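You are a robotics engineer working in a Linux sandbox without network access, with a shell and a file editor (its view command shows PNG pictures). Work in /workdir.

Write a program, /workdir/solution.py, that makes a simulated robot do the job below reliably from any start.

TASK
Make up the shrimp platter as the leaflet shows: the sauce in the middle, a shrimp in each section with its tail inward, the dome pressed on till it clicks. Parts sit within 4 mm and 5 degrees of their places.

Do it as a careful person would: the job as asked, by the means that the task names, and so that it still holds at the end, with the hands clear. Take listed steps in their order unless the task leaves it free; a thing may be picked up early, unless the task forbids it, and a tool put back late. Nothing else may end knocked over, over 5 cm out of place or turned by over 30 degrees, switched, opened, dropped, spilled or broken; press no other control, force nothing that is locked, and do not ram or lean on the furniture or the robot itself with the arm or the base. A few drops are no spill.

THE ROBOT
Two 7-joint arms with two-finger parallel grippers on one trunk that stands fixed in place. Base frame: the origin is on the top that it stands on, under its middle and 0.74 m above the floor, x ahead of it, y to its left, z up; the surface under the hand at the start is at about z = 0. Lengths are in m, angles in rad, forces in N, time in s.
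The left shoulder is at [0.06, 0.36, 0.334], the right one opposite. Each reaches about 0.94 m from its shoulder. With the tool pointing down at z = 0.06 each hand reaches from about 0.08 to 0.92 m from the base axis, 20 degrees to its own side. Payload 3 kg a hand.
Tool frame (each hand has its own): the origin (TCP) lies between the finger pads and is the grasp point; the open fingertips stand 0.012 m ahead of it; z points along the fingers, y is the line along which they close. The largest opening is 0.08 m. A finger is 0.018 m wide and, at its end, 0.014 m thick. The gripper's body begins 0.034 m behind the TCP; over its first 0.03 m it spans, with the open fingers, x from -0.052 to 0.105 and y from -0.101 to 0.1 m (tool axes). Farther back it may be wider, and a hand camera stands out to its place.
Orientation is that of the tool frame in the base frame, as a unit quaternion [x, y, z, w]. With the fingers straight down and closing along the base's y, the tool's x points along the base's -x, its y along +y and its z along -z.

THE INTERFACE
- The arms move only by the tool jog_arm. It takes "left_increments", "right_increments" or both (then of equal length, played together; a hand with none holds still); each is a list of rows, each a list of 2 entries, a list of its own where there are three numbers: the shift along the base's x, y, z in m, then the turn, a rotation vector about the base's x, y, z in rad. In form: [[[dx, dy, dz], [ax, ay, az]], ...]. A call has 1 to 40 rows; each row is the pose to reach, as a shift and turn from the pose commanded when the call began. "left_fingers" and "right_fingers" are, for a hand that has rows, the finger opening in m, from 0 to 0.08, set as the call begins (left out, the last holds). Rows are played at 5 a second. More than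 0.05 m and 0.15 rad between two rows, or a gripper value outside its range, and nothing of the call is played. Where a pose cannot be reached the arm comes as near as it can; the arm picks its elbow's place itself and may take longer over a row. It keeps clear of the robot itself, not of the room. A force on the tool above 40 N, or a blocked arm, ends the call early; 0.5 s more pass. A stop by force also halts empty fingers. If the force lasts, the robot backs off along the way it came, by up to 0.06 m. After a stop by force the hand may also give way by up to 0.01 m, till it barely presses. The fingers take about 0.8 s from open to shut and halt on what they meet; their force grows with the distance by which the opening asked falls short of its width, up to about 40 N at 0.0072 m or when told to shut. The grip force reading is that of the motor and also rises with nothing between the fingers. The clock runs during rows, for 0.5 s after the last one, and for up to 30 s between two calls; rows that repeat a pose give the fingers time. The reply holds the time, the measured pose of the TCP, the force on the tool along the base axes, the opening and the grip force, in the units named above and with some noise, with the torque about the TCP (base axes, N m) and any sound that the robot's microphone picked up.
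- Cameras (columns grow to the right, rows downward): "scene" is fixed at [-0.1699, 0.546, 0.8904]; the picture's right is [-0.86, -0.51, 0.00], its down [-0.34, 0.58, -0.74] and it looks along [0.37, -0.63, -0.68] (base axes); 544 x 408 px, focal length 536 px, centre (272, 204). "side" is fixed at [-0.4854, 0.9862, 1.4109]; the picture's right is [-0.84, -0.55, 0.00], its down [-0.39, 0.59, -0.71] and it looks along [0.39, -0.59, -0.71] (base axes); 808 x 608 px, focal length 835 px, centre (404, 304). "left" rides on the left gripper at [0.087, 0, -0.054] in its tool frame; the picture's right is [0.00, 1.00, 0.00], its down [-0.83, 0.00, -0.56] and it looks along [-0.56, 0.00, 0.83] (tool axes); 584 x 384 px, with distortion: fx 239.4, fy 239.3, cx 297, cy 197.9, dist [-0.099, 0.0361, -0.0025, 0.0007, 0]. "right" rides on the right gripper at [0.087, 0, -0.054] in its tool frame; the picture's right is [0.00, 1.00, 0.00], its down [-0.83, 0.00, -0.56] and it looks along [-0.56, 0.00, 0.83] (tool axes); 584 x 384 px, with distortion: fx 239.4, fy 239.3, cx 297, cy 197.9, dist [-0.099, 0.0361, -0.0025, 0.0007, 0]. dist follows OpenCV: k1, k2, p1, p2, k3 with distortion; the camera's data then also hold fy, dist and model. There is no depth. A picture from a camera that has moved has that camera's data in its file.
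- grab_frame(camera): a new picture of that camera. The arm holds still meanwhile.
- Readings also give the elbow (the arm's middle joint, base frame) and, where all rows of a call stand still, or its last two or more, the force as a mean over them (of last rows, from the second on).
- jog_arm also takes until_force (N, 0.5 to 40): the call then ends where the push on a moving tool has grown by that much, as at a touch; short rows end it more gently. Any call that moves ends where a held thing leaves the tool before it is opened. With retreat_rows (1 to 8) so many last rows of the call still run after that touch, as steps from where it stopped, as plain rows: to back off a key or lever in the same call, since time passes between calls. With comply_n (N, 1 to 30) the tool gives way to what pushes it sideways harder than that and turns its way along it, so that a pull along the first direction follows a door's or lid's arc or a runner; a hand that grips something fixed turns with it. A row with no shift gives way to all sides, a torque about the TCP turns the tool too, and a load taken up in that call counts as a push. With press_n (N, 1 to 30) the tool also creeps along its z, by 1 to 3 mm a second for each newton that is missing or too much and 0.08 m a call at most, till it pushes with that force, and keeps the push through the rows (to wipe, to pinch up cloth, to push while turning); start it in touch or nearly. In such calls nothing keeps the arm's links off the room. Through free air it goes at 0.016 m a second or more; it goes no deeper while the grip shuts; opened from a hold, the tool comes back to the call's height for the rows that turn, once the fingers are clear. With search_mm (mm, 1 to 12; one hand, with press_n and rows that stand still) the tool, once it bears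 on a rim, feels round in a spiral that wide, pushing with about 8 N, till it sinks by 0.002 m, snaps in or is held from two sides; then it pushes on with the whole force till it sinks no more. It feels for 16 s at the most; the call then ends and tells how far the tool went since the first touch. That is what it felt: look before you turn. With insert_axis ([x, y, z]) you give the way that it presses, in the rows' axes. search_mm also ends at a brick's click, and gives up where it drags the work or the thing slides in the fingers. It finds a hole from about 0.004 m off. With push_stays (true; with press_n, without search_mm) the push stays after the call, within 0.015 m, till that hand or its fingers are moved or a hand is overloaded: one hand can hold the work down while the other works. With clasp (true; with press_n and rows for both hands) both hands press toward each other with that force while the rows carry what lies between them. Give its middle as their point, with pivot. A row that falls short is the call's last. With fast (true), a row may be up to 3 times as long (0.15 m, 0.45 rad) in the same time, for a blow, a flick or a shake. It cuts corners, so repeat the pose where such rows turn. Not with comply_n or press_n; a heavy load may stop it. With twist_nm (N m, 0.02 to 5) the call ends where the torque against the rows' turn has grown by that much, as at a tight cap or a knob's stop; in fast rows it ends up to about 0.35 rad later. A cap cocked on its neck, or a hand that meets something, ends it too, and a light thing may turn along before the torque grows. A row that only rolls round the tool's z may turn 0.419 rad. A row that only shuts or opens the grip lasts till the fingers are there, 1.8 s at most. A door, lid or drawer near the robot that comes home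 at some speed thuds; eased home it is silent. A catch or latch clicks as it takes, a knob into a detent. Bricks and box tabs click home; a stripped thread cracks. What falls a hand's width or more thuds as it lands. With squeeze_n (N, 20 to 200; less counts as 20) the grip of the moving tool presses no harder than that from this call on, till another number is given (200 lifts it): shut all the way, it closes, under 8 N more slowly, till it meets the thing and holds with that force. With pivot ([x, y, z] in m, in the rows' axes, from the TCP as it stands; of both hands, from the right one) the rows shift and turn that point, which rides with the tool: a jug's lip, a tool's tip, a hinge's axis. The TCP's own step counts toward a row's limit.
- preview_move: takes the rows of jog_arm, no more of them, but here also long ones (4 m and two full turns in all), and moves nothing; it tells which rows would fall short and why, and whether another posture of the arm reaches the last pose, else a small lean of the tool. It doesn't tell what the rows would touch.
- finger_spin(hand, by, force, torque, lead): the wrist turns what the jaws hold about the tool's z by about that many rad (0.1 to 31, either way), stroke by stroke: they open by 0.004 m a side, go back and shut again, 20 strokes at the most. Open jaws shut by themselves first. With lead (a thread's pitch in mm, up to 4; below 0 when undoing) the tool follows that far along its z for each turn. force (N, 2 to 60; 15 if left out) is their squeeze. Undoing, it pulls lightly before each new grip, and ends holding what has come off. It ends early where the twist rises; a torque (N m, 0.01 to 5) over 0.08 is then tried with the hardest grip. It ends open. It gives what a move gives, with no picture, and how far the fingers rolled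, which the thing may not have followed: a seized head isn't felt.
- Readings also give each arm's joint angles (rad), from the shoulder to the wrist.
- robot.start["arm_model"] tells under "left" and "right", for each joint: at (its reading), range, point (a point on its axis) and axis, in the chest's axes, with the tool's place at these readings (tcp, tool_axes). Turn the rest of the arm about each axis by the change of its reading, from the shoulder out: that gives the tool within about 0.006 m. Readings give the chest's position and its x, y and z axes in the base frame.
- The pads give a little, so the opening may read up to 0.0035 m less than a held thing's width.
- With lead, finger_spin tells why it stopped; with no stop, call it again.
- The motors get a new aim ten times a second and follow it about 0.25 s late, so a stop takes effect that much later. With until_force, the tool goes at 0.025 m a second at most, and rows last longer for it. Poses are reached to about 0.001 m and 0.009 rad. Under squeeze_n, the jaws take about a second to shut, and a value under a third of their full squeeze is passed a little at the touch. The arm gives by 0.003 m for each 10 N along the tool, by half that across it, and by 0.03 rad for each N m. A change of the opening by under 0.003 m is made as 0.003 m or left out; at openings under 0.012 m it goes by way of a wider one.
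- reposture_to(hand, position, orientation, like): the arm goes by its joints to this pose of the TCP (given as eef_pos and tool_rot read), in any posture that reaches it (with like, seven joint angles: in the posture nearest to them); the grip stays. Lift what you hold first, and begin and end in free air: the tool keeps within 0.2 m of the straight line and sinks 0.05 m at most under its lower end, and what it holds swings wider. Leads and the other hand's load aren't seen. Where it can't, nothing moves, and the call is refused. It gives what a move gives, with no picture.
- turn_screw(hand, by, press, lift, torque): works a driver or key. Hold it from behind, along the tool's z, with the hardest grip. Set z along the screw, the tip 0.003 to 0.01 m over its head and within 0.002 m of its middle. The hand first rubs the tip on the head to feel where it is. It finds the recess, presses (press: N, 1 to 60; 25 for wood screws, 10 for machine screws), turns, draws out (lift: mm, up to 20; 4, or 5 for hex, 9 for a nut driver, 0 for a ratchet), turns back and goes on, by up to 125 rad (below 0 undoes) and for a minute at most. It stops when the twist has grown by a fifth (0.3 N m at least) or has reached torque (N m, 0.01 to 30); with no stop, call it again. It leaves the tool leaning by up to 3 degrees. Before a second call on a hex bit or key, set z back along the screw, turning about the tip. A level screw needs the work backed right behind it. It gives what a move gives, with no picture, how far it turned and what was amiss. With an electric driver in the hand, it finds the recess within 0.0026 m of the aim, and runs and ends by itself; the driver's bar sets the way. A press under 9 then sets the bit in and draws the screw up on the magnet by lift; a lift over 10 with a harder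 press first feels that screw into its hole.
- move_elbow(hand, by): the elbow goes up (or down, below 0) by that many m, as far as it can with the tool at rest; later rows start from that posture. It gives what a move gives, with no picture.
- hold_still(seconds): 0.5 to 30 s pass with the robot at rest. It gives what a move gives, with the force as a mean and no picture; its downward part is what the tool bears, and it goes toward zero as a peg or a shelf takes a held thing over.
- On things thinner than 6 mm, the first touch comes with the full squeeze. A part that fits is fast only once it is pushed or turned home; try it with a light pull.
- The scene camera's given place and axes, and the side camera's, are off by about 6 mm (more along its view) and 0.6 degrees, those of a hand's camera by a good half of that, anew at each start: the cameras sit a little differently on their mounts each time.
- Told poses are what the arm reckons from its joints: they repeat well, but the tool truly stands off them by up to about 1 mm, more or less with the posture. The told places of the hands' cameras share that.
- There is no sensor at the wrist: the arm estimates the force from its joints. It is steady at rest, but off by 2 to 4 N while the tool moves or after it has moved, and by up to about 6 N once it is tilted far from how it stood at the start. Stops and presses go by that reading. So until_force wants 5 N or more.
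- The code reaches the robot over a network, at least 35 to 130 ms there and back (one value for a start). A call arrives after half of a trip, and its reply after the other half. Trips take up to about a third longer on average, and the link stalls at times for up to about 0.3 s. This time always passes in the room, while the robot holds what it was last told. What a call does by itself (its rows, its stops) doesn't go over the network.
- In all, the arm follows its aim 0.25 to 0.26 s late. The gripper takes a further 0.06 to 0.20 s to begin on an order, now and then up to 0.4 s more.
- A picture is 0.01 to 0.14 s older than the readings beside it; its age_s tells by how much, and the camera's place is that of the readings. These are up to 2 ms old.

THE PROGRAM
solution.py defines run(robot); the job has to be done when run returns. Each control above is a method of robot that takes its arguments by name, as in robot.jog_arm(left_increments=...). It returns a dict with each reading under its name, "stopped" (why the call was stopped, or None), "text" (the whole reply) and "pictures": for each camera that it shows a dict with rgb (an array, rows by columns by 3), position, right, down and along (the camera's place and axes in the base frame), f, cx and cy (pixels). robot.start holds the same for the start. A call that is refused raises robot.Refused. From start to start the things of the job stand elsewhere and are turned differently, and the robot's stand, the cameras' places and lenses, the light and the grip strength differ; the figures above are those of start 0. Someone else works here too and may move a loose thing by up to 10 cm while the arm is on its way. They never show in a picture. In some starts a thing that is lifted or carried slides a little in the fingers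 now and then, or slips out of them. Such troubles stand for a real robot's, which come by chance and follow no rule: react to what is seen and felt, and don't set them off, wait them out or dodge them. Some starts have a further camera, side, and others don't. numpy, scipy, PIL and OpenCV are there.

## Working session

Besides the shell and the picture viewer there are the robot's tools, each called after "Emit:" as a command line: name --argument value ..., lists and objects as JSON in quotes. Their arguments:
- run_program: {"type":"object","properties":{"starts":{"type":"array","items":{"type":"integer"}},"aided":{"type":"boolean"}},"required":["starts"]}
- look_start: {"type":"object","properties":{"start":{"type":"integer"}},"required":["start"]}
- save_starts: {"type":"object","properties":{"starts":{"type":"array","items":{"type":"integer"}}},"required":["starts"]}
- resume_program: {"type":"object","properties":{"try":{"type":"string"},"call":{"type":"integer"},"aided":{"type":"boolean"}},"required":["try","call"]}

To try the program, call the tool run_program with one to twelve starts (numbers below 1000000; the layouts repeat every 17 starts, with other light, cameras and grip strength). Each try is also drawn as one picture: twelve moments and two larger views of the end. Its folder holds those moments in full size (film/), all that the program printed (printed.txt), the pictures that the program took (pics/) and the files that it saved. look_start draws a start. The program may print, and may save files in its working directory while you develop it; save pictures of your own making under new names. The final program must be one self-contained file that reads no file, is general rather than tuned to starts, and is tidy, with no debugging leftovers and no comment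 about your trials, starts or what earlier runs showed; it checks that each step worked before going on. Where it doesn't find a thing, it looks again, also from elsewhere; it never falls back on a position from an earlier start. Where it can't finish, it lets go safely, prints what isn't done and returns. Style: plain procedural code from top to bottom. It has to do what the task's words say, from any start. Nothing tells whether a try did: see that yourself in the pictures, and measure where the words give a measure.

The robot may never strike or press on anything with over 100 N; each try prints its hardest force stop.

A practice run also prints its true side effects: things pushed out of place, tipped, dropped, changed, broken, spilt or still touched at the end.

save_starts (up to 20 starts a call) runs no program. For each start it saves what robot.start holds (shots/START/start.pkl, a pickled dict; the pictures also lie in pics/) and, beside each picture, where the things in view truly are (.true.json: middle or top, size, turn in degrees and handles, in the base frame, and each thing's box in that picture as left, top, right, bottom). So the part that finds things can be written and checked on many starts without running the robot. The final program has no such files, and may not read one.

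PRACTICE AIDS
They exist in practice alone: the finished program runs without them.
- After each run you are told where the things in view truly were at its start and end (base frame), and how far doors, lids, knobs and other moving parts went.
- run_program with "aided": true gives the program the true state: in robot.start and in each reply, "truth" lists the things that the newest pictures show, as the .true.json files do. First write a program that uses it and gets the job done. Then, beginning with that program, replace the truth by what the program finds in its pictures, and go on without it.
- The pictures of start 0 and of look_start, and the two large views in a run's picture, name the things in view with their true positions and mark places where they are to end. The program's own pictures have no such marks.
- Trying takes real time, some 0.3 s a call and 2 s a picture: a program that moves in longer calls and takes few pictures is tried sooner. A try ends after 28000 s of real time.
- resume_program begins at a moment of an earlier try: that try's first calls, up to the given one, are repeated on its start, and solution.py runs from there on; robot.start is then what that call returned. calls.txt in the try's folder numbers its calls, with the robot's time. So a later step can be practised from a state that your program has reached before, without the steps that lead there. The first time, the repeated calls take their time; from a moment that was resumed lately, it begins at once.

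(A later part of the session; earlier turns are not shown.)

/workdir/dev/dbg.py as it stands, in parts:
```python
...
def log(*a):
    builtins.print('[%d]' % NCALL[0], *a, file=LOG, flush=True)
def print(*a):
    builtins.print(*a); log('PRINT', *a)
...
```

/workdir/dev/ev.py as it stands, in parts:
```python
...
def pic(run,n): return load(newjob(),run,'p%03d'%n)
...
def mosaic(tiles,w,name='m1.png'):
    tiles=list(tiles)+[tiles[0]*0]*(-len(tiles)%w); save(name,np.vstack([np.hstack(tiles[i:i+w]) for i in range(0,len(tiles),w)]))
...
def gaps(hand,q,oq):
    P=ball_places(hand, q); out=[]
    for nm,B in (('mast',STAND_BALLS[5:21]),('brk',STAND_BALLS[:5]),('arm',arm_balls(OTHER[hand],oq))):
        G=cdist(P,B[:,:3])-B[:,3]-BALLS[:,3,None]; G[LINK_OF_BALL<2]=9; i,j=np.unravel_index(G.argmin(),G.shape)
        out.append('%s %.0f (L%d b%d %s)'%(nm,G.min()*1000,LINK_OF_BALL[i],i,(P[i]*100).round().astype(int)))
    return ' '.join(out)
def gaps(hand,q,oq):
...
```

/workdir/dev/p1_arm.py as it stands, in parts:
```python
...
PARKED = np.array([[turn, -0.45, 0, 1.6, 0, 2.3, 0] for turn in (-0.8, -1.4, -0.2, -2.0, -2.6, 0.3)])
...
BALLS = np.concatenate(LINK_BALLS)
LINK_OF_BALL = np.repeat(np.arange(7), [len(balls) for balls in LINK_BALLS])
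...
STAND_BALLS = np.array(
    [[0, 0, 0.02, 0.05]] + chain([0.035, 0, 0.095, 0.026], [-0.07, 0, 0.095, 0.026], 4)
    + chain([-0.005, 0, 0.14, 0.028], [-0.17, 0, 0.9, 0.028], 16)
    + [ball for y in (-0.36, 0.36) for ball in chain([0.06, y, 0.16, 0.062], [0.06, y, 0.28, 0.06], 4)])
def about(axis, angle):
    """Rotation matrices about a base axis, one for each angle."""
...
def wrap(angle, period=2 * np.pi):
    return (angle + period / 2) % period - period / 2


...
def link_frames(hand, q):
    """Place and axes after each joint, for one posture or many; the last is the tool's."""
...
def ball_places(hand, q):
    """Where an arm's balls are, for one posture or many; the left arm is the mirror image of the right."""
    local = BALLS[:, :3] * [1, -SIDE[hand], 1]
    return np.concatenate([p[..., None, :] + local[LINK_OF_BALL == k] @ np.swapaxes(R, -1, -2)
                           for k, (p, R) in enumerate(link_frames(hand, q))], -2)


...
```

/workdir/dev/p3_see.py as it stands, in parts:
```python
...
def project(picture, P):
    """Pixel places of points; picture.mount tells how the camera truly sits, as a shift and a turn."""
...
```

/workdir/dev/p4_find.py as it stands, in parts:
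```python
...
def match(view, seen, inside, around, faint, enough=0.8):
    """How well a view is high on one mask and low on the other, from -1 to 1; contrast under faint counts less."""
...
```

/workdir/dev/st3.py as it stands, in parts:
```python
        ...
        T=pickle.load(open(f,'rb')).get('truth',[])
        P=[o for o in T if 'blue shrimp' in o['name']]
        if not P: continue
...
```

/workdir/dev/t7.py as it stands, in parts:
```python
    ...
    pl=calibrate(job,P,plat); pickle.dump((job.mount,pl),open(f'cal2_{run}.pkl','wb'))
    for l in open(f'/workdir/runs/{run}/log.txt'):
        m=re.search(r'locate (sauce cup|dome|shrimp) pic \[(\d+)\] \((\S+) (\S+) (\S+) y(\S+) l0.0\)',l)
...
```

```bash
cd /workdir/dev; cat > v1.py <<'EOF'
from ev import *
def crop(p,c,half=60,k=3):
    im=cv2.resize(p.raw,None,fx=k,fy=k,interpolation=cv2.INTER_CUBIC); u=(project(p,np.array(c))*k).astype(int); im=np.pad(im,((half*k,)*2,(half*k,)*2,(0,0)))
    u=np.clip(u,0,[p.raw.shape[1]*k,p.raw.shape[0]*k]); return im[u[1]:u[1]+2*half*k,u[0]:u[0]+2*half*k]
if __name__=='__main__':
    T=[]
    for run,ns,c in (('054_start513',(159,160,162,163),[0.32,0.258,0.02]),('054_start515',(195,196,198,199),[0.298,0.205,0.02])):
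        for n in ns: T.append(crop(pic(run,n),c))
    mosaic(T,4)
EOF
python v1.py; W=200 ./lg 054_start515 200 1200 "PRINT\|STOP\|SHORT\|found\|REACH\|CHECK\|choose\|lifted" | cut -c1-200 | sed 's/ platter (.*//' | head -70
```

```text
[204] lifted gap 19.8 17 N
[219] CH (0.237 -0.262 0.008 y-63.5) left fetch [ 18. -11. 7.] op 31 dir 15 pitch 0 cost 5.0 rise 0.0 [ 1.1 0.7 0.2 1.7 -0.2 0.7 -1. ]
[231] lifted gap 17.6 13 N
[240] CH (0.340 -0.100 0.008 y-152.3) right place op 30 dir 95 pitch 0 cost 0.0 rise 0.0 [ 0.8 0.1 -0. 2.8 0. 0.3 -3. ]
[258] lifted gap 20.2 16 N
[266] PRINT INJECT drop [-49. 1. 10.]
[270] PRINT the shrimp has slipped out of the fingers
[336] CHECK 1.2/-1.5 1.0/-2.3 0.4/-0.4 0.7/0.5 0.6/0.4 29.8/-61.0!
[336] found 8 upturned 0
[336] CH (0.326 0.235 0.011 y71.0 l18.1) right fetch [ 18. -14. 7.] op 31 dir 0 pitch -12 cost 7.3 rise 0.7 [ 1.2 0.6 -0. 2. 0. 0.4 1.5]
[345] OUT OF REACH (0.325 0.234 0.010 y71.7 l13.9) 10
[345] CH (0.325 0.234 0.010 y71.7 l13.9) right fetch [-21. -13. 3.5] op 19 dir 0 pitch 0 cost 13.1 rise 1.5 [ 1.6 0.6 -0.4 2.1 -0. 0.4 1.6]
[358] STOP jog_arm stopped in row 2 (right hand): the held thing left the tool
[362] CH (0.324 0.234 0.010 y73.4 l15.9) right fetch [ 18. -18. 7.] op 26 dir 180 pitch 15 cost 9.2 rise 0.6 [ 1. 0.6 0.1 1.9 0. 0.5 -1.8]
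[367] CH (0.322 0.234 0.011 y80.3 l13.2) right fetch [-21. -13. 3.5] op 19 dir 180 pitch 0 cost 11.7 rise 1.0 [ 1.5 0.5 -0.3 2.1 -0. 0.4 -1.7]
[380] lifted gap 10.4 14 N
[394] CH (0.196 -0.070 0.007 y-30.2 l14.4) right place op 30 dir 95 pitch -8 follow 0.00 cost 1.4 rise 0.0 [ 1.3 -0. -0.2 2.9 -0.4 0.3 2. ]
[407] lifted gap 16.2 10 N
[417] CH (0.420 -0.080 0.008 y22.7) right place op 30 dir 95 pitch 0 cost 0.0 rise 0.0 [ 0.7 0.2 -0. 2.5 0. 0.4 0.2]
[428] lifted gap 19.8 18 N
[443] CH (0.448 -0.325 0.000 y3.7) right place op 30 dir 95 pitch 0 cost 0.0 rise 0.0 [ 0.1 0.1 -0. 2.8 0. 0.3 -0. ]
[455] lifted gap 19.8 16 N
[474] CH (0.340 -0.100 0.008 y-112.7) right place op 30 dir -85 pitch 0 cost 0.0 rise 0.0 [ 0.7 0.1 -0. 2.8 0. 0.3 -0.5]
[478] CH (0.348 -0.097 0.008 y-89.3) right place op 30 dir -85 pitch 0 cost 0.0 rise 0.0 [ 0.7 0.1 0. 2.7 -0. 0.3 -0.9]
[490] lifted gap 19.8 16 N
[497] PRINT INJECT drop [17. 43. 10.]
[501] PRINT the shrimp has slipped out of the fingers
[565] CHECK 1.4/-1.2 1.1/-1.9 0.7/-0.1 1.0/0.5 1.0/0.5 0.9/0.5 0.3/-1.1
[565] found 7 upturned 0
[565] PRINT only 7 shrimps are seen
[611] CHECK 1.6/-1.2 0.7/-0.0 1.3/-1.8 1.1/0.7 1.0/0.6 1.0/0.6 0.2/-1.2 22.5/27.6!
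[611] found 8 upturned 0
[611] OUT OF REACH (0.295 0.189 0.014 y159.4 l11.0) 10
[611] OUT OF REACH (0.305 0.210 0.007 y130.6) 10
[611] CH (0.295 0.189 0.014 y159.4 l11.0) right place op 30 dir -85 pitch -8 follow 0.00 cost 16.5 rise 3.8 [0.7 0.5 0.4 2. 0. 0.7 1.3]
[618] CH (0.299 0.187 0.010 y165.8 l21.8) right fetch op 30 dir -85 pitch -24 follow 0.00 cost 32.7 rise 5.3 [0.8 0.5 0.3 2. 0. 0.7 1.2]
[621] CH (0.298 0.190 0.015 y173.0 l9.3) right fetch op 30 dir -85 pitch -24 cost 2.3 rise 0.2 [0.6 0.6 0.5 2. 0. 0.7 1. ]
[632] lifted gap 19.4 16 N
[642] CH (0.340 -0.100 0.008 y-160.2) right place op 30 dir -85 pitch 0 cost 0.0 rise 0.0 [ 0.8 0.1 -0. 2.8 0. 0.3 0.3]
[655] lifted gap 19.8 16 N
[662] PRINT INJECT drop [17. 49. 10.]
[666] PRINT the shrimp has slipped out of the fingers
[728] CHECK 1.4/-1.2 1.2/-1.9 0.6/-0.2 1.1/0.8 1.1/0.3 1.0/0.6 0.4/-1.7
[728] found 7 upturned 0
[728] PRINT only 7 shrimps are seen
[776] CHECK 1.6/-1.2 0.7/-0.2 1.2/-1.9 1.1/0.7 1.0/0.8 1.0/0.7 0.3/-1.5 22.8/57.6!
[776] found 8 upturned 0
[776] OUT OF REACH (0.286 0.193 0.012 y-170.7 l38.6) 10
[776] OUT OF REACH (0.305 0.211 0.007 y130.2) 10
[776] CH (0.286 0.193 0.012 y-170.7 l38.6) right fetch [10. 1. 5.] op 57 dir -45 pitch 15 follow 0.00 cost 36.9 rise 1.5 [1. 0.7 0.1 1.6 0. 1.1 0.3]
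[785] PRINT the shrimp is not where it was seen
[839] CHECK 1.5/-1.3 0.6/-0.0 1.2/-1.9 0.9/0.6 0.9/0.5 0.9/0.6 0.3/-1.7
[839] found 7 upturned 0
[839] PRINT only 7 shrimps are seen
[887] CHECK 1.6/-1.2 0.6/-0.1 1.2/-1.8 1.0/0.8 0.9/0.5 0.8/0.8 0.2/-1.5 23.1/55.5!
[887] found 8 upturned 0
[887] OUT OF REACH (0.285 0.193 0.012 y-172.8 l37.8) 10
[887] OUT OF REACH (0.305 0.211 0.007 y130.2) 10
[887] CH (0.285 0.193 0.012 y-172.8 l37.8) right fetch [10. 1. 5.] op 57 dir 135 pitch -15 follow 0.00 cost 40.7 rise 1.7 [ 1. 0.7 0.2 1.7 0. 1.1 -2.8]
[896] OUT OF REACH (0.280 0.189 0.004 y-161.0 l18.6) inf
[896] PRINT no hand can get at the shrimps that are left
[949] CHECK 1.4/-1.1 0.6/-0.2 1.2/-1.8 1.0/0.7 0.9/0.5 0.9/0.6 0.2/-1.7 21.9/61.3!
[949] found 8 upturned 0
[949] OUT OF REACH (0.286 0.194 0.011 y-167.0 l34.7) 10
[949] OUT OF REACH (0.305 0.211 0.007 y130.0) 10
[949] CH (0.286 0.194 0.011 y-167.0 l34.7) right fetch [10. 1. 5.] op 57 dir -45 pitch 15 follow 0.00 cost 29.0 rise 1.5 [1.1 0.7 0.1 1.7 0. 1.1 0.2]
[958] PRINT the shrimp is not where it was seen
[1011] CHECK 1.4/-1.2 0.6/-0.0 1.2/-1.9 0.9/0.8 0.9/0.5 0.8/0.6 0.3/-1.9
[1011] found 7 upturned 0
[1011] PRINT only 7 shrimps are seen
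```

View /workdir/dev/m1.png

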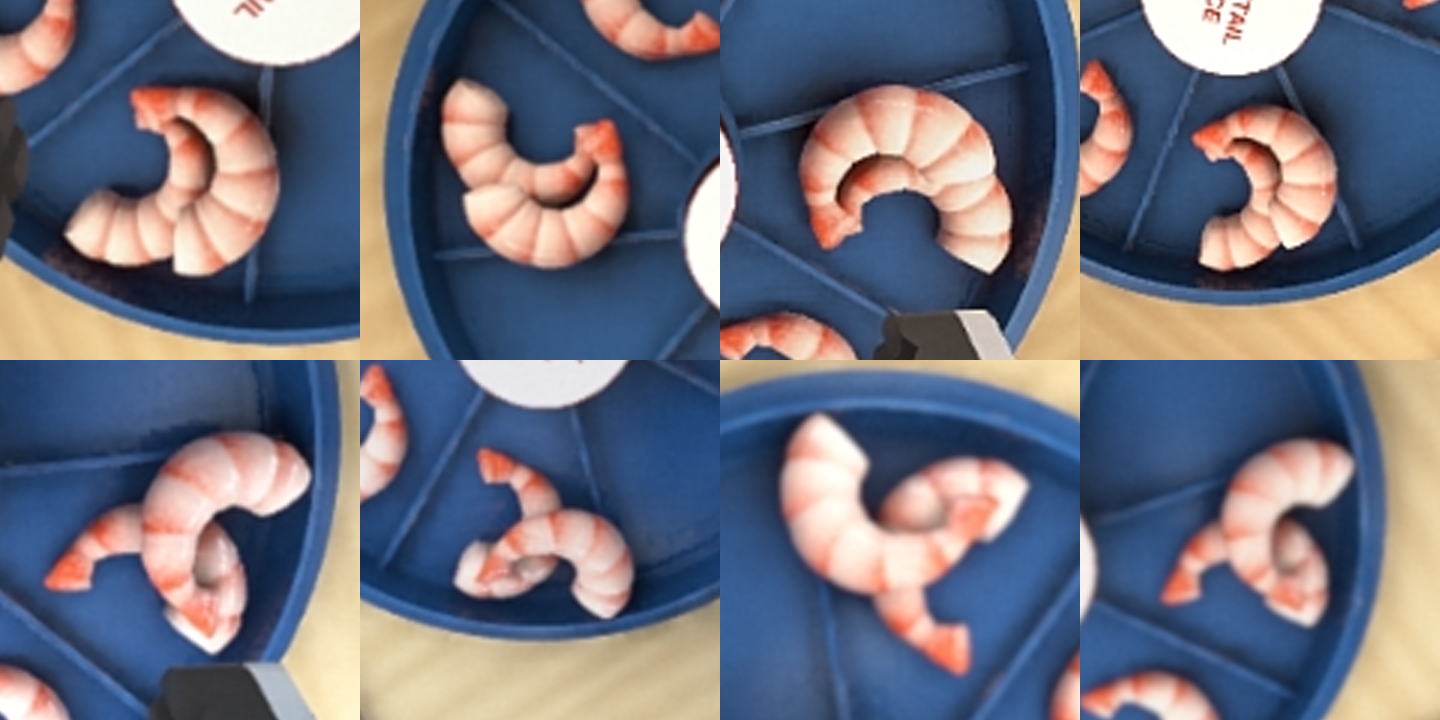

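```bash
cd /workdir/dev; for r in $(cd ../runs; ls -d 02* 03* 04* 054*); do f=../runs/$r/log.txt; [ -f $f ] || continue; grep -q INJECT $f && inj=INJ || inj=; grep -B3 -A0 "left the tool" $f | grep -q . && { echo "== $r $inj"; awk '/^\[[0-9]+\] choose/{c=$0} /lifted/{l=$1} /STOP.*left the tool/{print "  ", $1, $3, $7, "lastlift", l, substr(c,1,105)}' $f | head -4; }; done 2>/dev/null | cut -c1-170
```

```text
== 022_start4 
   [355] jog_arm 4 lastlift  [333] choose shrimp (0.1212 -0.1050 0.0000 y14.1 l0.0) left place [-3.5  7.   7. ] op 30 dir 95 pitch -16
== 027_start12 
   [291] jog_arm 3 lastlift  [279] choose shrimp (0.5049 -0.3033 0.0041 y103.8 l20.0) right fetch [ 1. -7.  7.] op 70 dir -15 pitch 24
== 027_start2 
   [221] jog_arm 3 lastlift  [207] choose shrimp (0.1414 -0.1486 0.0054 y78.8 l24.3) left place [-3.5  7.   7. ] op 27 dir -85 pitch 0
== 027_start9 
   [141] reposture_to the lastlift  [127] choose shrimp (0.3302 -0.1347 0.0098 y-170.1 l38.5) left place [-3.5  7.   7. ] op 27 dir -85 pitch
   [1361] jog_arm 2 lastlift  [1349] choose shrimp (0.3443 -0.0010 0.0044 y52.7 l13.2) right fetch [18. 11.  7.] op 31 dir -15 pitch 0 
== 033_start10 
   [278] jog_arm 3 lastlift  [265] choose shrimp (0.2567 -0.3418 0.0057 y19.5 l19.7) left place [-3.5  7.   7. ] op 30 dir -85 pitch 1
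== 034_start10 
   [111] jog_arm 3 lastlift  [98] choose shrimp (0.4352 0.1129 0.0121 y-169.8 l7.6) right place [-3.5  7.   7. ] op 27 dir -85 pitch 1
== 036_start13 
   [272] jog_arm 2 lastlift  [259] choose shrimp (0.1900 -0.2736 0.0042 y11.9 l16.2) left fetch [10.  1.  6.] op 57 dir -45 pitch 15 f
   [275] jog_arm 3 lastlift  [259] choose shrimp (0.1900 -0.2736 0.0042 y11.9 l16.2) left fetch [10.  1.  6.] op 57 dir -45 pitch 15 f
   [497] jog_arm 2 lastlift  [485] choose shrimp (0.4721 -0.3225 0.0000 y15.2 l0.0) right place [-3.5  7.   7. ] op 27 dir 95 pitch 0 
   [542] jog_arm 7 lastlift  [528] choose shrimp (0.4778 -0.3221 0.0000 y13.8 l0.0) right fetch [19. -4.  7.] op 35 dir 60 pitch 0 fol
== 037_start213 
   [284] reposture_to the lastlift  [264] choose shrimp (0.4990 0.1027 0.0057 y75.8 l18.4) right fetch [ 18. -11.   7.] op 31 dir 15 pitch 12
== 037_start214 
   [280] jog_arm 3 lastlift  [269] choose shrimp (0.2561 -0.3423 0.0057 y19.2 l19.6) left place [-3.5  7.   7. ] op 30 dir -85 pitch 8
   [386] jog_arm 3 lastlift  [375] choose shrimp (0.2626 -0.3442 0.0052 y21.8 l17.3) left place [-3.5  7.   7. ] op 30 dir -85 pitch 8
   [462] jog_arm 3 lastlift  [451] choose shrimp (0.2658 -0.3453 0.0041 y27.3 l16.1) left place [-3.5  7.   7. ] op 30 dir -85 pitch 8
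== 037_start217 
   [141] reposture_to the lastlift  [128] choose shrimp (0.2160 -0.1600 0.0067 y150.0 l0.0) left place [-3.5  7.   7. ] op 30 dir 95 pitch 0 
== 039_start217 
   [76] reposture_to the lastlift [61] [49] choose sauce cup (0.4120 -0.0860 0.0060 y0.0 l0.0) left place [ 0.   0.  21.5] op 76 dir 80 pitch 0 
   [261] reposture_to the lastlift [256] [241] choose shrimp (0.4874 -0.2306 0.0040 y-95.5 l21.7) right fetch [ 18. -11.   7.] op 31 dir -165 pitc
== 040_start204 
   [65] jog_arm 5 lastlift  [52] choose sauce cup (0.4780 -0.2160 0.0060 y0.0 l0.0) left place [ 0.  0. 20.] op 76 dir 80 pitch 0 fol
== 040_start206 
   [360] jog_arm 4 lastlift [316] [348] choose shrimp (0.1371 -0.0618 0.0086 y112.1 l18.9) right place [-3.5  7.   7. ] op 30 dir 95 pitch 
== 040_start207 
   [376] jog_arm 5 lastlift [369] [353] choose shrimp (0.0347 -0.1844 0.0000 y-179.3 l0.0) left fetch [ 18. -14.   7.] op 31 dir 180 pitch 
== 041_start317 
   [90] reposture_to the lastlift [84] [72] choose shrimp (0.3793 -0.0155 0.0080 y-43.1 l0.0) left place [-3.5  7.   7. ] op 30 dir 95 pitch 0 f
== 041_start318 
   [291] jog_arm 6 lastlift [262] [276] choose shrimp (0.3400 -0.1200 0.0080 y-32.5 l0.0) right place [-3.5  7.   7. ] op 30 dir 95 pitch 0
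== 046_start411 
   [680] jog_arm 5 lastlift [659] [669] choose shrimp (0.1807 0.2000 0.0070 y-177.7 l0.0) right place [-3.5  7.   7. ] op 27 dir -85 pitch 
   [787] jog_arm 5 lastlift [758] [776] choose shrimp (0.1828 0.1733 0.0089 y-178.9 l21.4) right fetch [-21.   13.    3.5] op 19 dir 0 pitc
== 054_start514 INJ
   [551] jog_arm 2 lastlift [547] [536] choose shrimp (0.3149 0.0929 0.0096 y179.8 l12.4) right place [-3.5  7.   7. ] op 27 dir 95 pitch 0
   [1395] jog_arm 4 lastlift [1315] [1378] choose shrimp (0.3819 -0.0014 0.0070 y-93.7 l0.0) left place [-3.5  7.   7. ] op 27 dir 95 pitch -
   [1469] jog_arm 6 lastlift [1395] [1454] choose shrimp (0.3789 -0.0054 0.0070 y-84.8 l0.0) left place [-3.5  7.   7. ] op 27 dir 95 pitch -
   [1833] reposture_to the lastlift [1826] [1811] choose shrimp (0.2836 -0.1431 0.0080 y133.5 l0.0) left place [-3.5  7.   7. ] op 30 dir 95 pitch 0
== 054_start515 INJ
   [358] jog_arm 2 lastlift [258] [345] choose shrimp (0.3252 0.2344 0.0101 y71.7 l13.9) right fetch [-21.  -13.    3.5] op 19 dir 0 pitch 
== 054_start516 INJ
   [363] jog_arm 4 lastlift [275] [345] choose shrimp (0.2547 0.1952 0.0101 y171.4 l9.9) right place [-3.5  7.   7. ] op 30 dir 95 pitch 0 
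   [1248] jog_arm 5 lastlift [1179] [1235] choose shrimp (0.3348 0.0833 0.0070 y-89.4 l0.0) left place [-3.5  7.   7. ] op 27 dir 95 pitch -1
   [1967] jog_arm 4 lastlift [1920] [1950] choose shrimp (0.3388 0.0825 0.0070 y-90.4 l0.0) right place [-3.5  7.   7. ] op 27 dir 95 pitch -
   [2361] reposture_to the lastlift [2358] [2346] choose shrimp (0.3400 -0.0600 0.0080 y-52.0 l0.0) left place [-3.5  7.   7. ] op 30 dir 95 pitch 0
```

```bash
cd /workdir/dev; W=200 ./lg 054_start514 530 2000 "PRINT\|STOP\|SHORT\|REACH\|CHECK\|choose\|lifted" | sed 's/ \[[-0-9. ]*\]$//; s/jog_arm stopped in//; s/(0\./(./; s/ 0\./ ./g; s/the shrimp has slipped out of the fingers/SLIP/' | awk '/CHECK/{s=$1" CHECK"; for(i=3;i<=NF;i++) if($i~/!/) s=s" "$i; print s, NF-2; next}{print}' | head -120
```

```text
[536] CH (.314 .092 .009 y179.8 l12.4) right place op 27 dir 95 pitch 0 follow .30 cost 9.4 rise 2.8
[547] lifted gap 19.5 16 N
[551] STOP  row 2 (right hand): the held thing left the tool
[551] PRINT INJECT drop
[555] PRINT SLIP
[614] CHECK 35.2/67.2! 3.0/4.0! 8
[614] OUT OF REACH (.324 .016 .007 y-129.0) 10
[614] OUT OF REACH (.292 .041 .014 y-65.8 l17.2) 10
[614] CH (.385 -0.003 .007 y-85.8) right place op 27 dir -85 pitch 0 follow .30 cost 1.5 rise .0
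[629] lifted gap 19.5 17 N
[640] OUT OF REACH (.324 .016 .007 y-129.0) 10
[640] OUT OF REACH (.292 .041 .014 y-65.8 l17.2) 10
[640] OUT OF REACH (.324 .016 .007 y-129.0) inf
[640] OUT OF REACH (.292 .041 .014 y-65.8 l17.2) 10
[640] OUT OF REACH (.324 .016 .007 y-129.0) 10
[640] CH (.292 .041 .014 y-65.8 l17.2) right fetch [-21. -13. 3.5] op 19 dir 180 pitch 0 follow .00 cost 25.4 rise 3.4
[647] CH (.292 .040 .013 y-63.3 l16.8) right fetch [-21. -13. 3.5] op 19 dir 180 pitch 0 follow .00 cost 31.5 rise 4.4
[661] CH (.292 .040 .013 y-63.3 l16.6) right fetch [-21. -13. 3.5] op 19 dir 0 pitch 0 follow .00 cost 31.7 rise 4.4
[665] CH (.292 .041 .012 y-64.6 l16.0) right fetch [-21. -13. 3.5] op 19 dir 0 pitch 0 follow .00 cost 38.0 rise 5.3
[678] CH (.292 .041 .013 y-64.5 l16.4) right fetch [-21. -13. 3.5] op 19 dir 0 pitch 0 follow .00 cost 30.2 rise 4.2
[681] CH (.292 .041 .012 y-65.4 l15.4) right fetch [-21. -13. 3.5] op 19 dir 180 pitch -15 follow .00 cost 40.8 rise 5.5
[696] CH (.292 .041 .013 y-65.9 l15.6) left fetch [-21. -13. 3.5] op 19 dir 180 pitch -15 follow .00 cost 38.5 rise 5.2
[703] OUT OF REACH (.297 .043 .006 y-64.0 l24.4) inf
[703] CH (.340 -0.140 .008 y146.0) left place op 30 dir 95 pitch 0 cost .0 rise .0
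[715] lifted gap 19.9 16 N
[730] OUT OF REACH (.324 .016 .007 y-129.0) 10
[730] OUT OF REACH (.297 .043 .006 y-64.0 l24.4) 10
[730] CH (.385 -0.003 .007 y-87.9) left place op 27 dir 95 pitch 0 follow .30 cost 1.5 rise .0
[741] lifted gap 19.5 17 N
[752] OUT OF REACH (.324 .016 .007 y-129.0) 10
[752] OUT OF REACH (.297 .043 .006 y-64.0 l24.4) 10
[752] OUT OF REACH (.324 .016 .007 y-129.0) inf
[752] OUT OF REACH (.297 .043 .006 y-64.0 l24.4) 10
[752] OUT OF REACH (.324 .016 .007 y-129.0) 10
[752] OUT OF REACH (.297 .043 .006 y-64.0 l24.4) inf
[752] CH (.340 -0.140 .008 y29.6) left place op 30 dir 95 pitch 0 cost .0 rise .0
[763] lifted gap 19.7 18 N
[778] OUT OF REACH (.324 .016 .007 y-129.0) 10
[778] OUT OF REACH (.297 .043 .006 y-64.0 l24.4) 10
[778] CH (.386 -0.002 .007 y-90.7) left place op 27 dir -85 pitch 0 follow .30 cost 1.5 rise .0
[790] lifted gap 19.5 17 N
[805] OUT OF REACH (.324 .016 .007 y-129.0) 10
[805] OUT OF REACH (.297 .043 .006 y-64.0 l24.4) 10
[805] OUT OF REACH (.324 .016 .007 y-129.0) inf
[805] OUT OF REACH (.297 .043 .006 y-64.0 l24.4) 10
[805] OUT OF REACH (.324 .016 .007 y-129.0) 10
[805] OUT OF REACH (.297 .043 .006 y-64.0 l24.4) inf
[805] CH (.340 -0.140 .008 y132.6) left place op 30 dir 95 pitch 0 cost .0 rise .0
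[818] lifted gap 19.9 15 N
[834] OUT OF REACH (.324 .016 .007 y-129.0) 10
[834] OUT OF REACH (.297 .043 .006 y-64.0 l24.4) 10
[834] CH (.385 -0.003 .007 y-88.4) left place op 27 dir 95 pitch 0 follow .30 cost 1.5 rise .0
[846] lifted gap 19.7 18 N
[859] OUT OF REACH (.324 .016 .007 y-129.0) 10
[859] OUT OF REACH (.297 .043 .006 y-64.0 l24.4) 10
[859] OUT OF REACH (.324 .016 .007 y-129.0) inf
[859] OUT OF REACH (.297 .043 .006 y-64.0 l24.4) 10
[859] OUT OF REACH (.324 .016 .007 y-129.0) 10
[859] OUT OF REACH (.297 .043 .006 y-64.0 l24.4) inf
[859] CH (.340 -0.140 .008 y102.4) left place op 30 dir 95 pitch 0 cost .0 rise .0
[871] lifted gap 19.7 17 N
[888] OUT OF REACH (.324 .016 .007 y-129.0) 10
[888] OUT OF REACH (.297 .043 .006 y-64.0 l24.4) 10
[888] CH (.385 -0.003 .007 y-88.7) right place op 27 dir -85 pitch 0 follow .30 cost 1.5 rise .0
[903] lifted gap 19.5 18 N
[915] OUT OF REACH (.324 .016 .007 y-129.0) 10
[915] OUT OF REACH (.297 .043 .006 y-64.0 l24.4) 10
[915] OUT OF REACH (.324 .016 .007 y-129.0) inf
[915] OUT OF REACH (.297 .043 .006 y-64.0 l24.4) 10
[915] OUT OF REACH (.324 .016 .007 y-129.0) 10
[915] OUT OF REACH (.297 .043 .006 y-64.0 l24.4) inf
[915] CH (.340 -0.140 .008 y119.1) left place op 30 dir 95 pitch 0 cost .0 rise .0
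[930] lifted gap 19.7 18 N
[946] OUT OF REACH (.324 .016 .007 y-129.0) 10
[946] OUT OF REACH (.297 .043 .006 y-64.0 l24.4) 10
[946] CH (.385 -0.002 .007 y-90.4) right place op 27 dir 95 pitch 0 follow .30 cost 1.5 rise .0
[961] lifted gap 19.7 16 N
[972] OUT OF REACH (.324 .016 .007 y-129.0) 10
[972] OUT OF REACH (.297 .043 .006 y-64.0 l24.4) 10
[972] OUT OF REACH (.324 .016 .007 y-129.0) inf
[972] OUT OF REACH (.297 .043 .006 y-64.0 l24.4) 10
[972] OUT OF REACH (.324 .016 .007 y-129.0) 10
[972] OUT OF REACH (.297 .043 .006 y-64.0 l24.4) inf
[972] CH (.340 -0.140 .008 y142.8) right place op 30 dir -85 pitch 0 cost .0 rise .0
[985] lifted gap 19.7 16 N
[1000] OUT OF REACH (.324 .016 .007 y-129.0) 10
[1000] OUT OF REACH (.297 .043 .006 y-64.0 l24.4) 10
[1000] CH (.386 -0.001 .007 y-89.3) left place op 27 dir -85 pitch 0 follow .30 cost 1.5 rise .0
[1015] lifted gap 19.5 17 N
[1030] OUT OF REACH (.324 .016 .007 y-129.0) 10
[1030] OUT OF REACH (.297 .043 .006 y-64.0 l24.4) 10
[1030] OUT OF REACH (.324 .016 .007 y-129.0) inf
[1030] OUT OF REACH (.297 .043 .006 y-64.0 l24.4) 10
[1030] OUT OF REACH (.324 .016 .007 y-129.0) 10
[1030] OUT OF REACH (.297 .043 .006 y-64.0 l24.4) inf
[1030] CH (.340 -0.140 .008 y134.5) left place op 30 dir -85 pitch 0 cost .0 rise .0
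[1041] lifted gap 19.7 18 N
[1060] OUT OF REACH (.324 .016 .007 y-129.0) 10
[1060] OUT OF REACH (.297 .043 .006 y-64.0 l24.4) 10
[1060] CH (.386 -0.002 .007 y-87.9) right place op 27 dir -85 pitch 0 follow .30 cost 1.5 rise .0
[1076] lifted gap 19.5 18 N
[1089] OUT OF REACH (.324 .016 .007 y-129.0) 10
[1089] OUT OF REACH (.297 .043 .006 y-64.0 l24.4) 10
[1089] OUT OF REACH (.324 .016 .007 y-129.0) inf
[1089] OUT OF REACH (.297 .043 .006 y-64.0 l24.4) 10
[1089] OUT OF REACH (.324 .016 .007 y-129.0) 10
[1089] OUT OF REACH (.297 .043 .006 y-64.0 l24.4) inf
[1089] CH (.340 -0.140 .008 y102.8) right place op 30 dir -85 pitch 0 cost .0 rise .0
[1100] lifted gap 19.7 15 N
[1117] OUT OF REACH (.324 .016 .007 y-129.0) 10
[1117] OUT OF REACH (.297 .043 .006 y-64.0 l24.4) 10
[1117] CH (.385 -0.001 .007 y-89.3) left place op 27 dir 95 pitch 0 follow .30 cost 1.5 rise .0
[1132] lifted gap 19.7 19 N
[1145] OUT OF REACH (.324 .016 .007 y-129.0) 10
[1145] OUT OF REACH (.297 .043 .006 y-64.0 l24.4) 10
[1145] OUT OF REACH (.324 .016 .007 y-129.0) inf
[1145] OUT OF REACH (.297 .043 .006 y-64.0 l24.4) 10
[1145] OUT OF REACH (.324 .016 .007 y-129.0) 10
[1145] OUT OF REACH (.297 .043 .006 y-64.0 l24.4) inf
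[1145] CH (.340 -0.140 .008 y101.7) left place op 30 dir -85 pitch 0 cost .0 rise .0
```

```bash
cd /workdir/dev; cat > v2.py <<'EOF'
from v1 import *
import re
def checks(run):
    out=[]
    for l in open(f'/workdir/runs/{run}/log.txt'):
        m=re.match(r'\[(\d+)\]\s+platter pic \[([\d, ]+)\]',l)
        if m and m.group(2).count(',')>1: out.append((int(m.group(1)),[int(x) for x in m.group(2).split(',')]))
    return out
def odd(p):
    T=p.truth; P=[o for o in T if 'blue shrimp' in o['name']][0]; c=np.array(P['centre']); out=[]
    for o in T:
        if 'cooked' in o['name']:
            d=np.array(o['centre'])-c
            if norm(d[:2])>0.16: continue
            a=np.radians(P['yaw'])+np.round((np.arctan2(d[1],d[0])-np.radians(P['yaw']))/(np.pi/4))*np.pi/4
            e=(d@about('z',a)-[0.0867,0.002,0.003])*1000
            if norm(e)>5 or abs(wrap(o['yaw']-np.degrees(a),360))>6: out.append((norm(e),o))
    return [o for e,o in sorted(out,key=lambda e:-e[0])]
if __name__=='__main__':
    T=[]
    for run in ('054_start513','054_start514','054_start515','054_start516'):
        last=None
        for call,ns in checks(run):
            p=pic(run,ns[1]); o=odd(p)
            if not o: continue
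            key=np.array(o[0]['centre'])
            if last is not None and norm(key-last)<0.003: continue
            last=key; im=crop(p,key,45,3).copy(); cv2.putText(im,'%s %d z%d t%d'%(run[-3:],call,key[2]*1000,o[0]['tilt']),(3,18),0,0.6,(255,255,0),2); T.append(im); print(run,call,ns,key*1000,o[0]['yaw'],o[0]['tilt'])
    mosaic(T,5)
EOF
python v2.py
```

```text
054_start513 345 [46, 47, 48, 49, 50, 51] [204. 242.  19.] 135.0 11
054_start513 689 [96, 97, 98, 99, 100, 101] [260. 282.  15.] 82.0 0
054_start513 774 [110, 111, 112, 113, 114, 115] [309. 255.  23.] 90.0 17
054_start514 331 [44, 45, 46, 47, 48, 49] [340. 165.  21.] 119.0 30
054_start514 529 [74, 75, 76, 77, 78, 79] [315.  91.  18.] 180.0 10
054_start514 614 [89, 90, 91, 92, 93, 94] [293.  39.  21.] -64.0 15
054_start514 1526 [208, 209, 210, 211, 212, 213] [296.  36.  21.] -65.0 15
054_start514 1989 [288, 289, 290, 291, 292, 293] [346. -75.  18.] -138.0 8
054_start514 2717 [371, 372, 373, 374, 375, 376] [296.  36.  20.] -66.0 15
054_start515 336 [46, 47, 48, 49, 50, 51] [324. 234.  19.] 72.0 15
054_start515 565 [77, 78, 79, 80, 81, 82] [299. 190.  24.] 175.0 12
054_start515 728 [107, 108, 109, 110, 111, 112] [290. 201.  26.] -148.0 15
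054_start516 345 [46, 47, 48, 49, 50, 51] [254. 194.  18.] 172.0 10
054_start516 574 [82, 83, 84, 85, 86, 87] [268. 136.  21.] -180.0 2
054_start516 728 [108, 109, 110, 111, 112, 113] [266. 131.  19.] -159.0 15
054_start516 2027 [286, 287, 288, 289, 290, 291] [265. 128.  19.] -159.0 15
054_start516 2419 [335, 336, 337, 338, 339, 340] [361.  65.  23.] -5.0 37
054_start516 2501 [350, 351, 352, 353, 354, 355] [265. 128.  19.] -158.0 15
```

View /workdir/dev/m1.png

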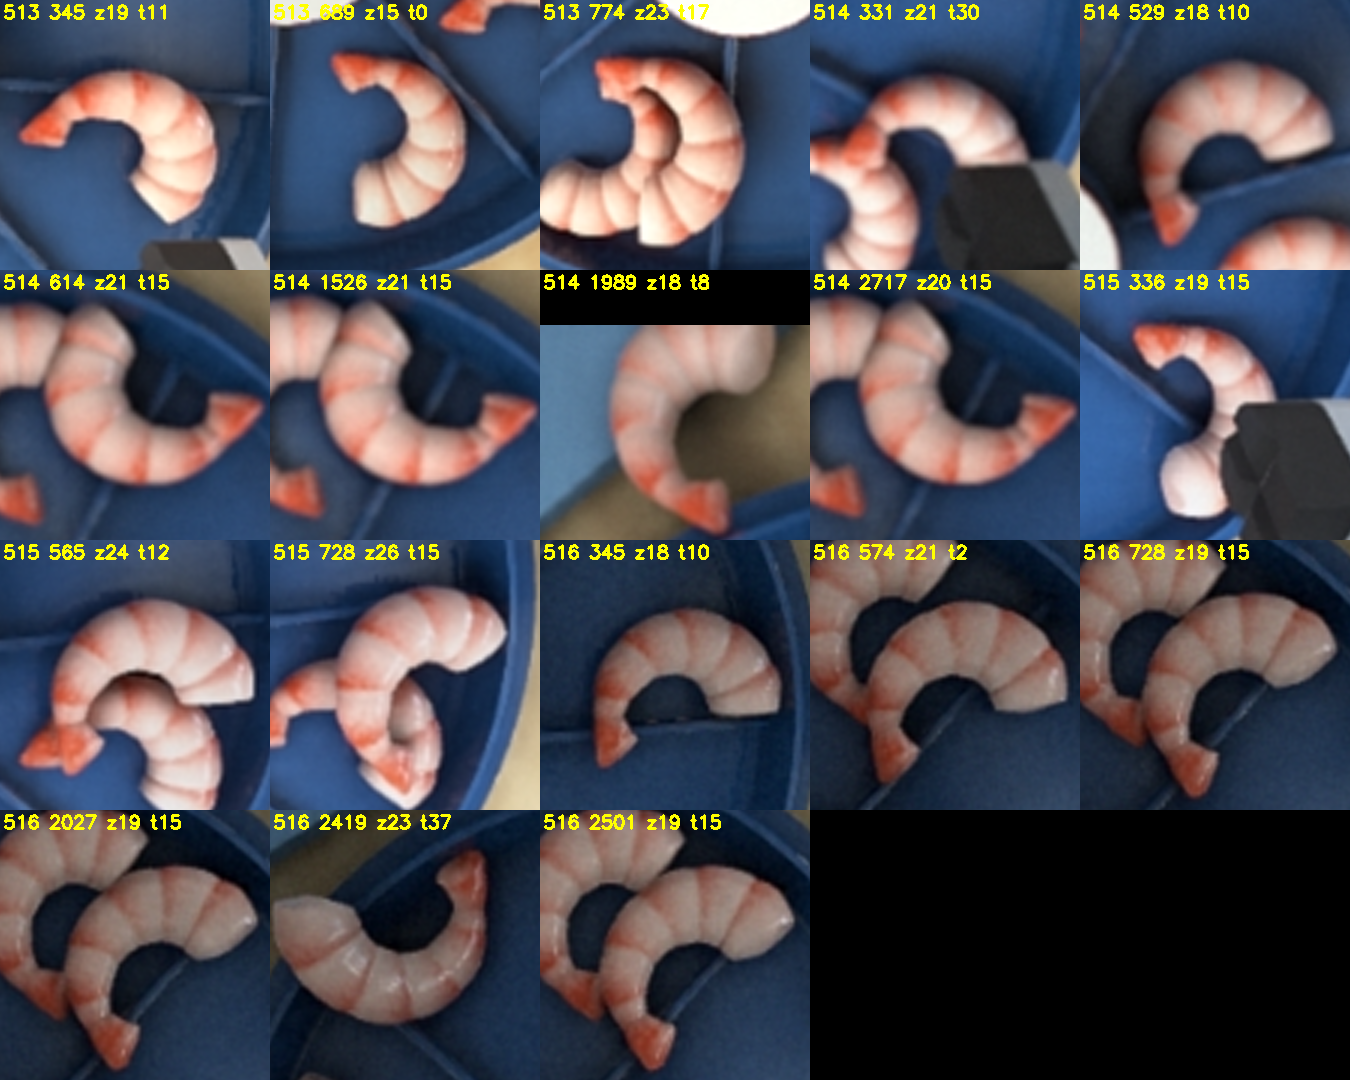

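```bash
cd /workdir/dev; W=200 ./lg 054_start513 345 484 "choose\|VIAS\|PRINT\|lifted\|REACH"; ls ../runs/054_start513 | grep -v "^p[0-9]"; sed -n '392,398p' ../runs/054_start513/calls.txt; cat > t8.py <<'EOF'
from ev import *
for q in ([1.2,-0.6,0.8,1.7,-0.3,1.2,-1.3],[1.1,-0.6,0.6,1.7,-0.1,1.1,-1.3],[0.9,-1.3,0.5,2.2,1.1,1,-0.1],[0.2,-1.5,0.6,2,1.3,0,1.1],[0.1,-1.5,0.5,2.1,1.3,0.2,1],[-0.4,-1.3,-0.6,1.3,1.3,1.8,-0.6],[0.1,-1.6,-0.2,2.9,1.5,1.2,0.8]):
    q=np.array(q); F=link_frames('left',q)
    print(q,'elbow',F[2][0]*100,'wrist',F[3][0]*100,'tcp',F[6][0]*100,gaps('left',q,PARKED[0]))
    P=ball_places('left',q); G=cdist(P,STAND_BALLS[:21,:3])-STAND_BALLS[:21,3]-BALLS[:,3,None]; print('   upper arm to mast',G[LINK_OF_BALL<2].min()*1000)
EOF
python t8.py
```

```text
[345] CH (0.204 0.240 0.011 y134.7 l11.9) right place op 30 dir 95 pitch 8 cost 0.7 rise 0.0 [ 1. 0.6 0.3 1.8 -0. 0.9 -1.1]
[360] lifted gap 19.8 18 N
[370] CH (0.034 -0.186 0.000 y168.1) left fetch [ 18. -11. 7.] op 31 dir -165 pitch 0 cost 5.0 rise 0.0 [-0.2 -1.2 1.8 2.2 1.4 1.1 -0.7]
[373] VIAS 3 [-0.2 -1.2 1.8 2.2 1.4 1.1 -0.7]
[392] lifted gap 17.6 17 N
[392] VIAS 2 [ 1. 0.4 0. 2.3 -0. 0.4 -1.6]
[397] PRINT the arm is blocked
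[417] VIAS 3 [ 0.6 -0.1 -0. 2.1 0.1 1.5 0.3]
[423] PRINT the arm is blocked
[475] CH (0.034 -0.186 0.000 y171.0) left fetch [21. -9. 7.] op 33 dir -135 pitch 0 cost 5.8 rise 0.0 [-0.3 -1.1 1.9 2.2 1.3 1.1 -0.1]
[475] VIAS 2 [-0.3 -1.1 1.9 2.2 1.3 1.1 -0.1]
[482] PRINT the arm is blocked
[483] PRINT the arm is blocked
calls.txt
end.pkl
film
film.png
log.txt
pics
printed.txt
solution.py
392 595.0 s jog_arm
393 598.5 s reposture_to
394 602.2 s reposture_to
395 604.4 s reposture_to
396 605.5 s reposture_to
397 606.8 s jog_arm
398 607.8 s hold_still
[ 1.2 -0.6  0.8  1.7 -0.3  1.2 -1.3] elbow [-4.3 46.1 62.7] wrist [-22.9  16.6  80.8] tcp [-21.5  -4.7  73.8] mast 45/-35     
   upper arm to mast 251.22373620286282
[ 1.1 -0.6  0.6  1.7 -0.1  1.1 -1.3] elbow [-3.7 44.8 63.3] wrist [-12.1  12.6  84.2] tcp [-9.5 -8.9 78.2] mast -39/-28     
   upper arm to mast 244.8094892443426
[ 0.9 -1.3  0.5  2.2  1.1  1.  -0.1] elbow [-14.8  55.9  48.8] wrist [-13.5  26.6  74.9] tcp [-15.5   4.2  75.4] mast -/1     
   upper arm to mast 233.50083126203913
[ 0.2 -1.5  0.6  2.   1.3  0.   1.1] elbow [-25.3  37.6  42.4] wrist [-19.2  14.3  73.4] tcp [-12.2   8.6  94. ] mast -/30     
   upper arm to mast 217.24568981793834
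[ 0.1 -1.5  0.5  2.1  1.3  0.2  1. ] elbow [-25.2  35.2  42.9] wrist [-12.6  15.9  74.7] tcp [-1.7  9.2 93.2] mast 63/42     
   upper arm to mast 218.3164300038591
[-0.4 -1.3 -0.6  1.3  1.3  1.8 -0.6] elbow [-22.2  29.1  48.4] wrist [-38.9  43.4  81. ] tcp [-25.   33.4  95.5]      
   upper arm to mast 200.56402436371363
[ 0.1 -1.6 -0.2  2.9  1.5  1.2  0.8] elbow [-25.5  40.8  40.6] wrist [ 9.5 40.7 58.4] tcp [23.2 24.1 64.7]      
   upper arm to mast 218.3164300038591
```

```bash
cd /workdir; ls runs/054_start513/film; python - <<'EOF'
import cv2,glob,numpy as np
fs=sorted(glob.glob('/workdir/runs/054_start513/film/*'))
ims=[cv2.imread(f) for f in fs]
print([i.shape for i in ims])
a=cv2.imread('/workdir/start0/pics/000_side.png')
b=cv2.resize(ims[3],(int(ims[3].shape[1]*608/ims[3].shape[0]),608))
cv2.imwrite('/workdir/dev/m1.png',np.hstack([a,b]))
EOF
```

```text
00_0s.png
01_51s.png
02_103s.png
03_165s.png
04_259s.png
05_400s.png
06_551s.png
07_754s.png
08_930s.png
09_1147s.png
10_1363s.png
11_1628s.png
[(400, 640, 3), (400, 640, 3), (400, 640, 3), (400, 640, 3), (400, 640, 3), (400, 640, 3), (400, 640, 3), (400, 640, 3), (400, 640, 3), (400, 640, 3), (400, 640, 3), (400, 640, 3)]
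```

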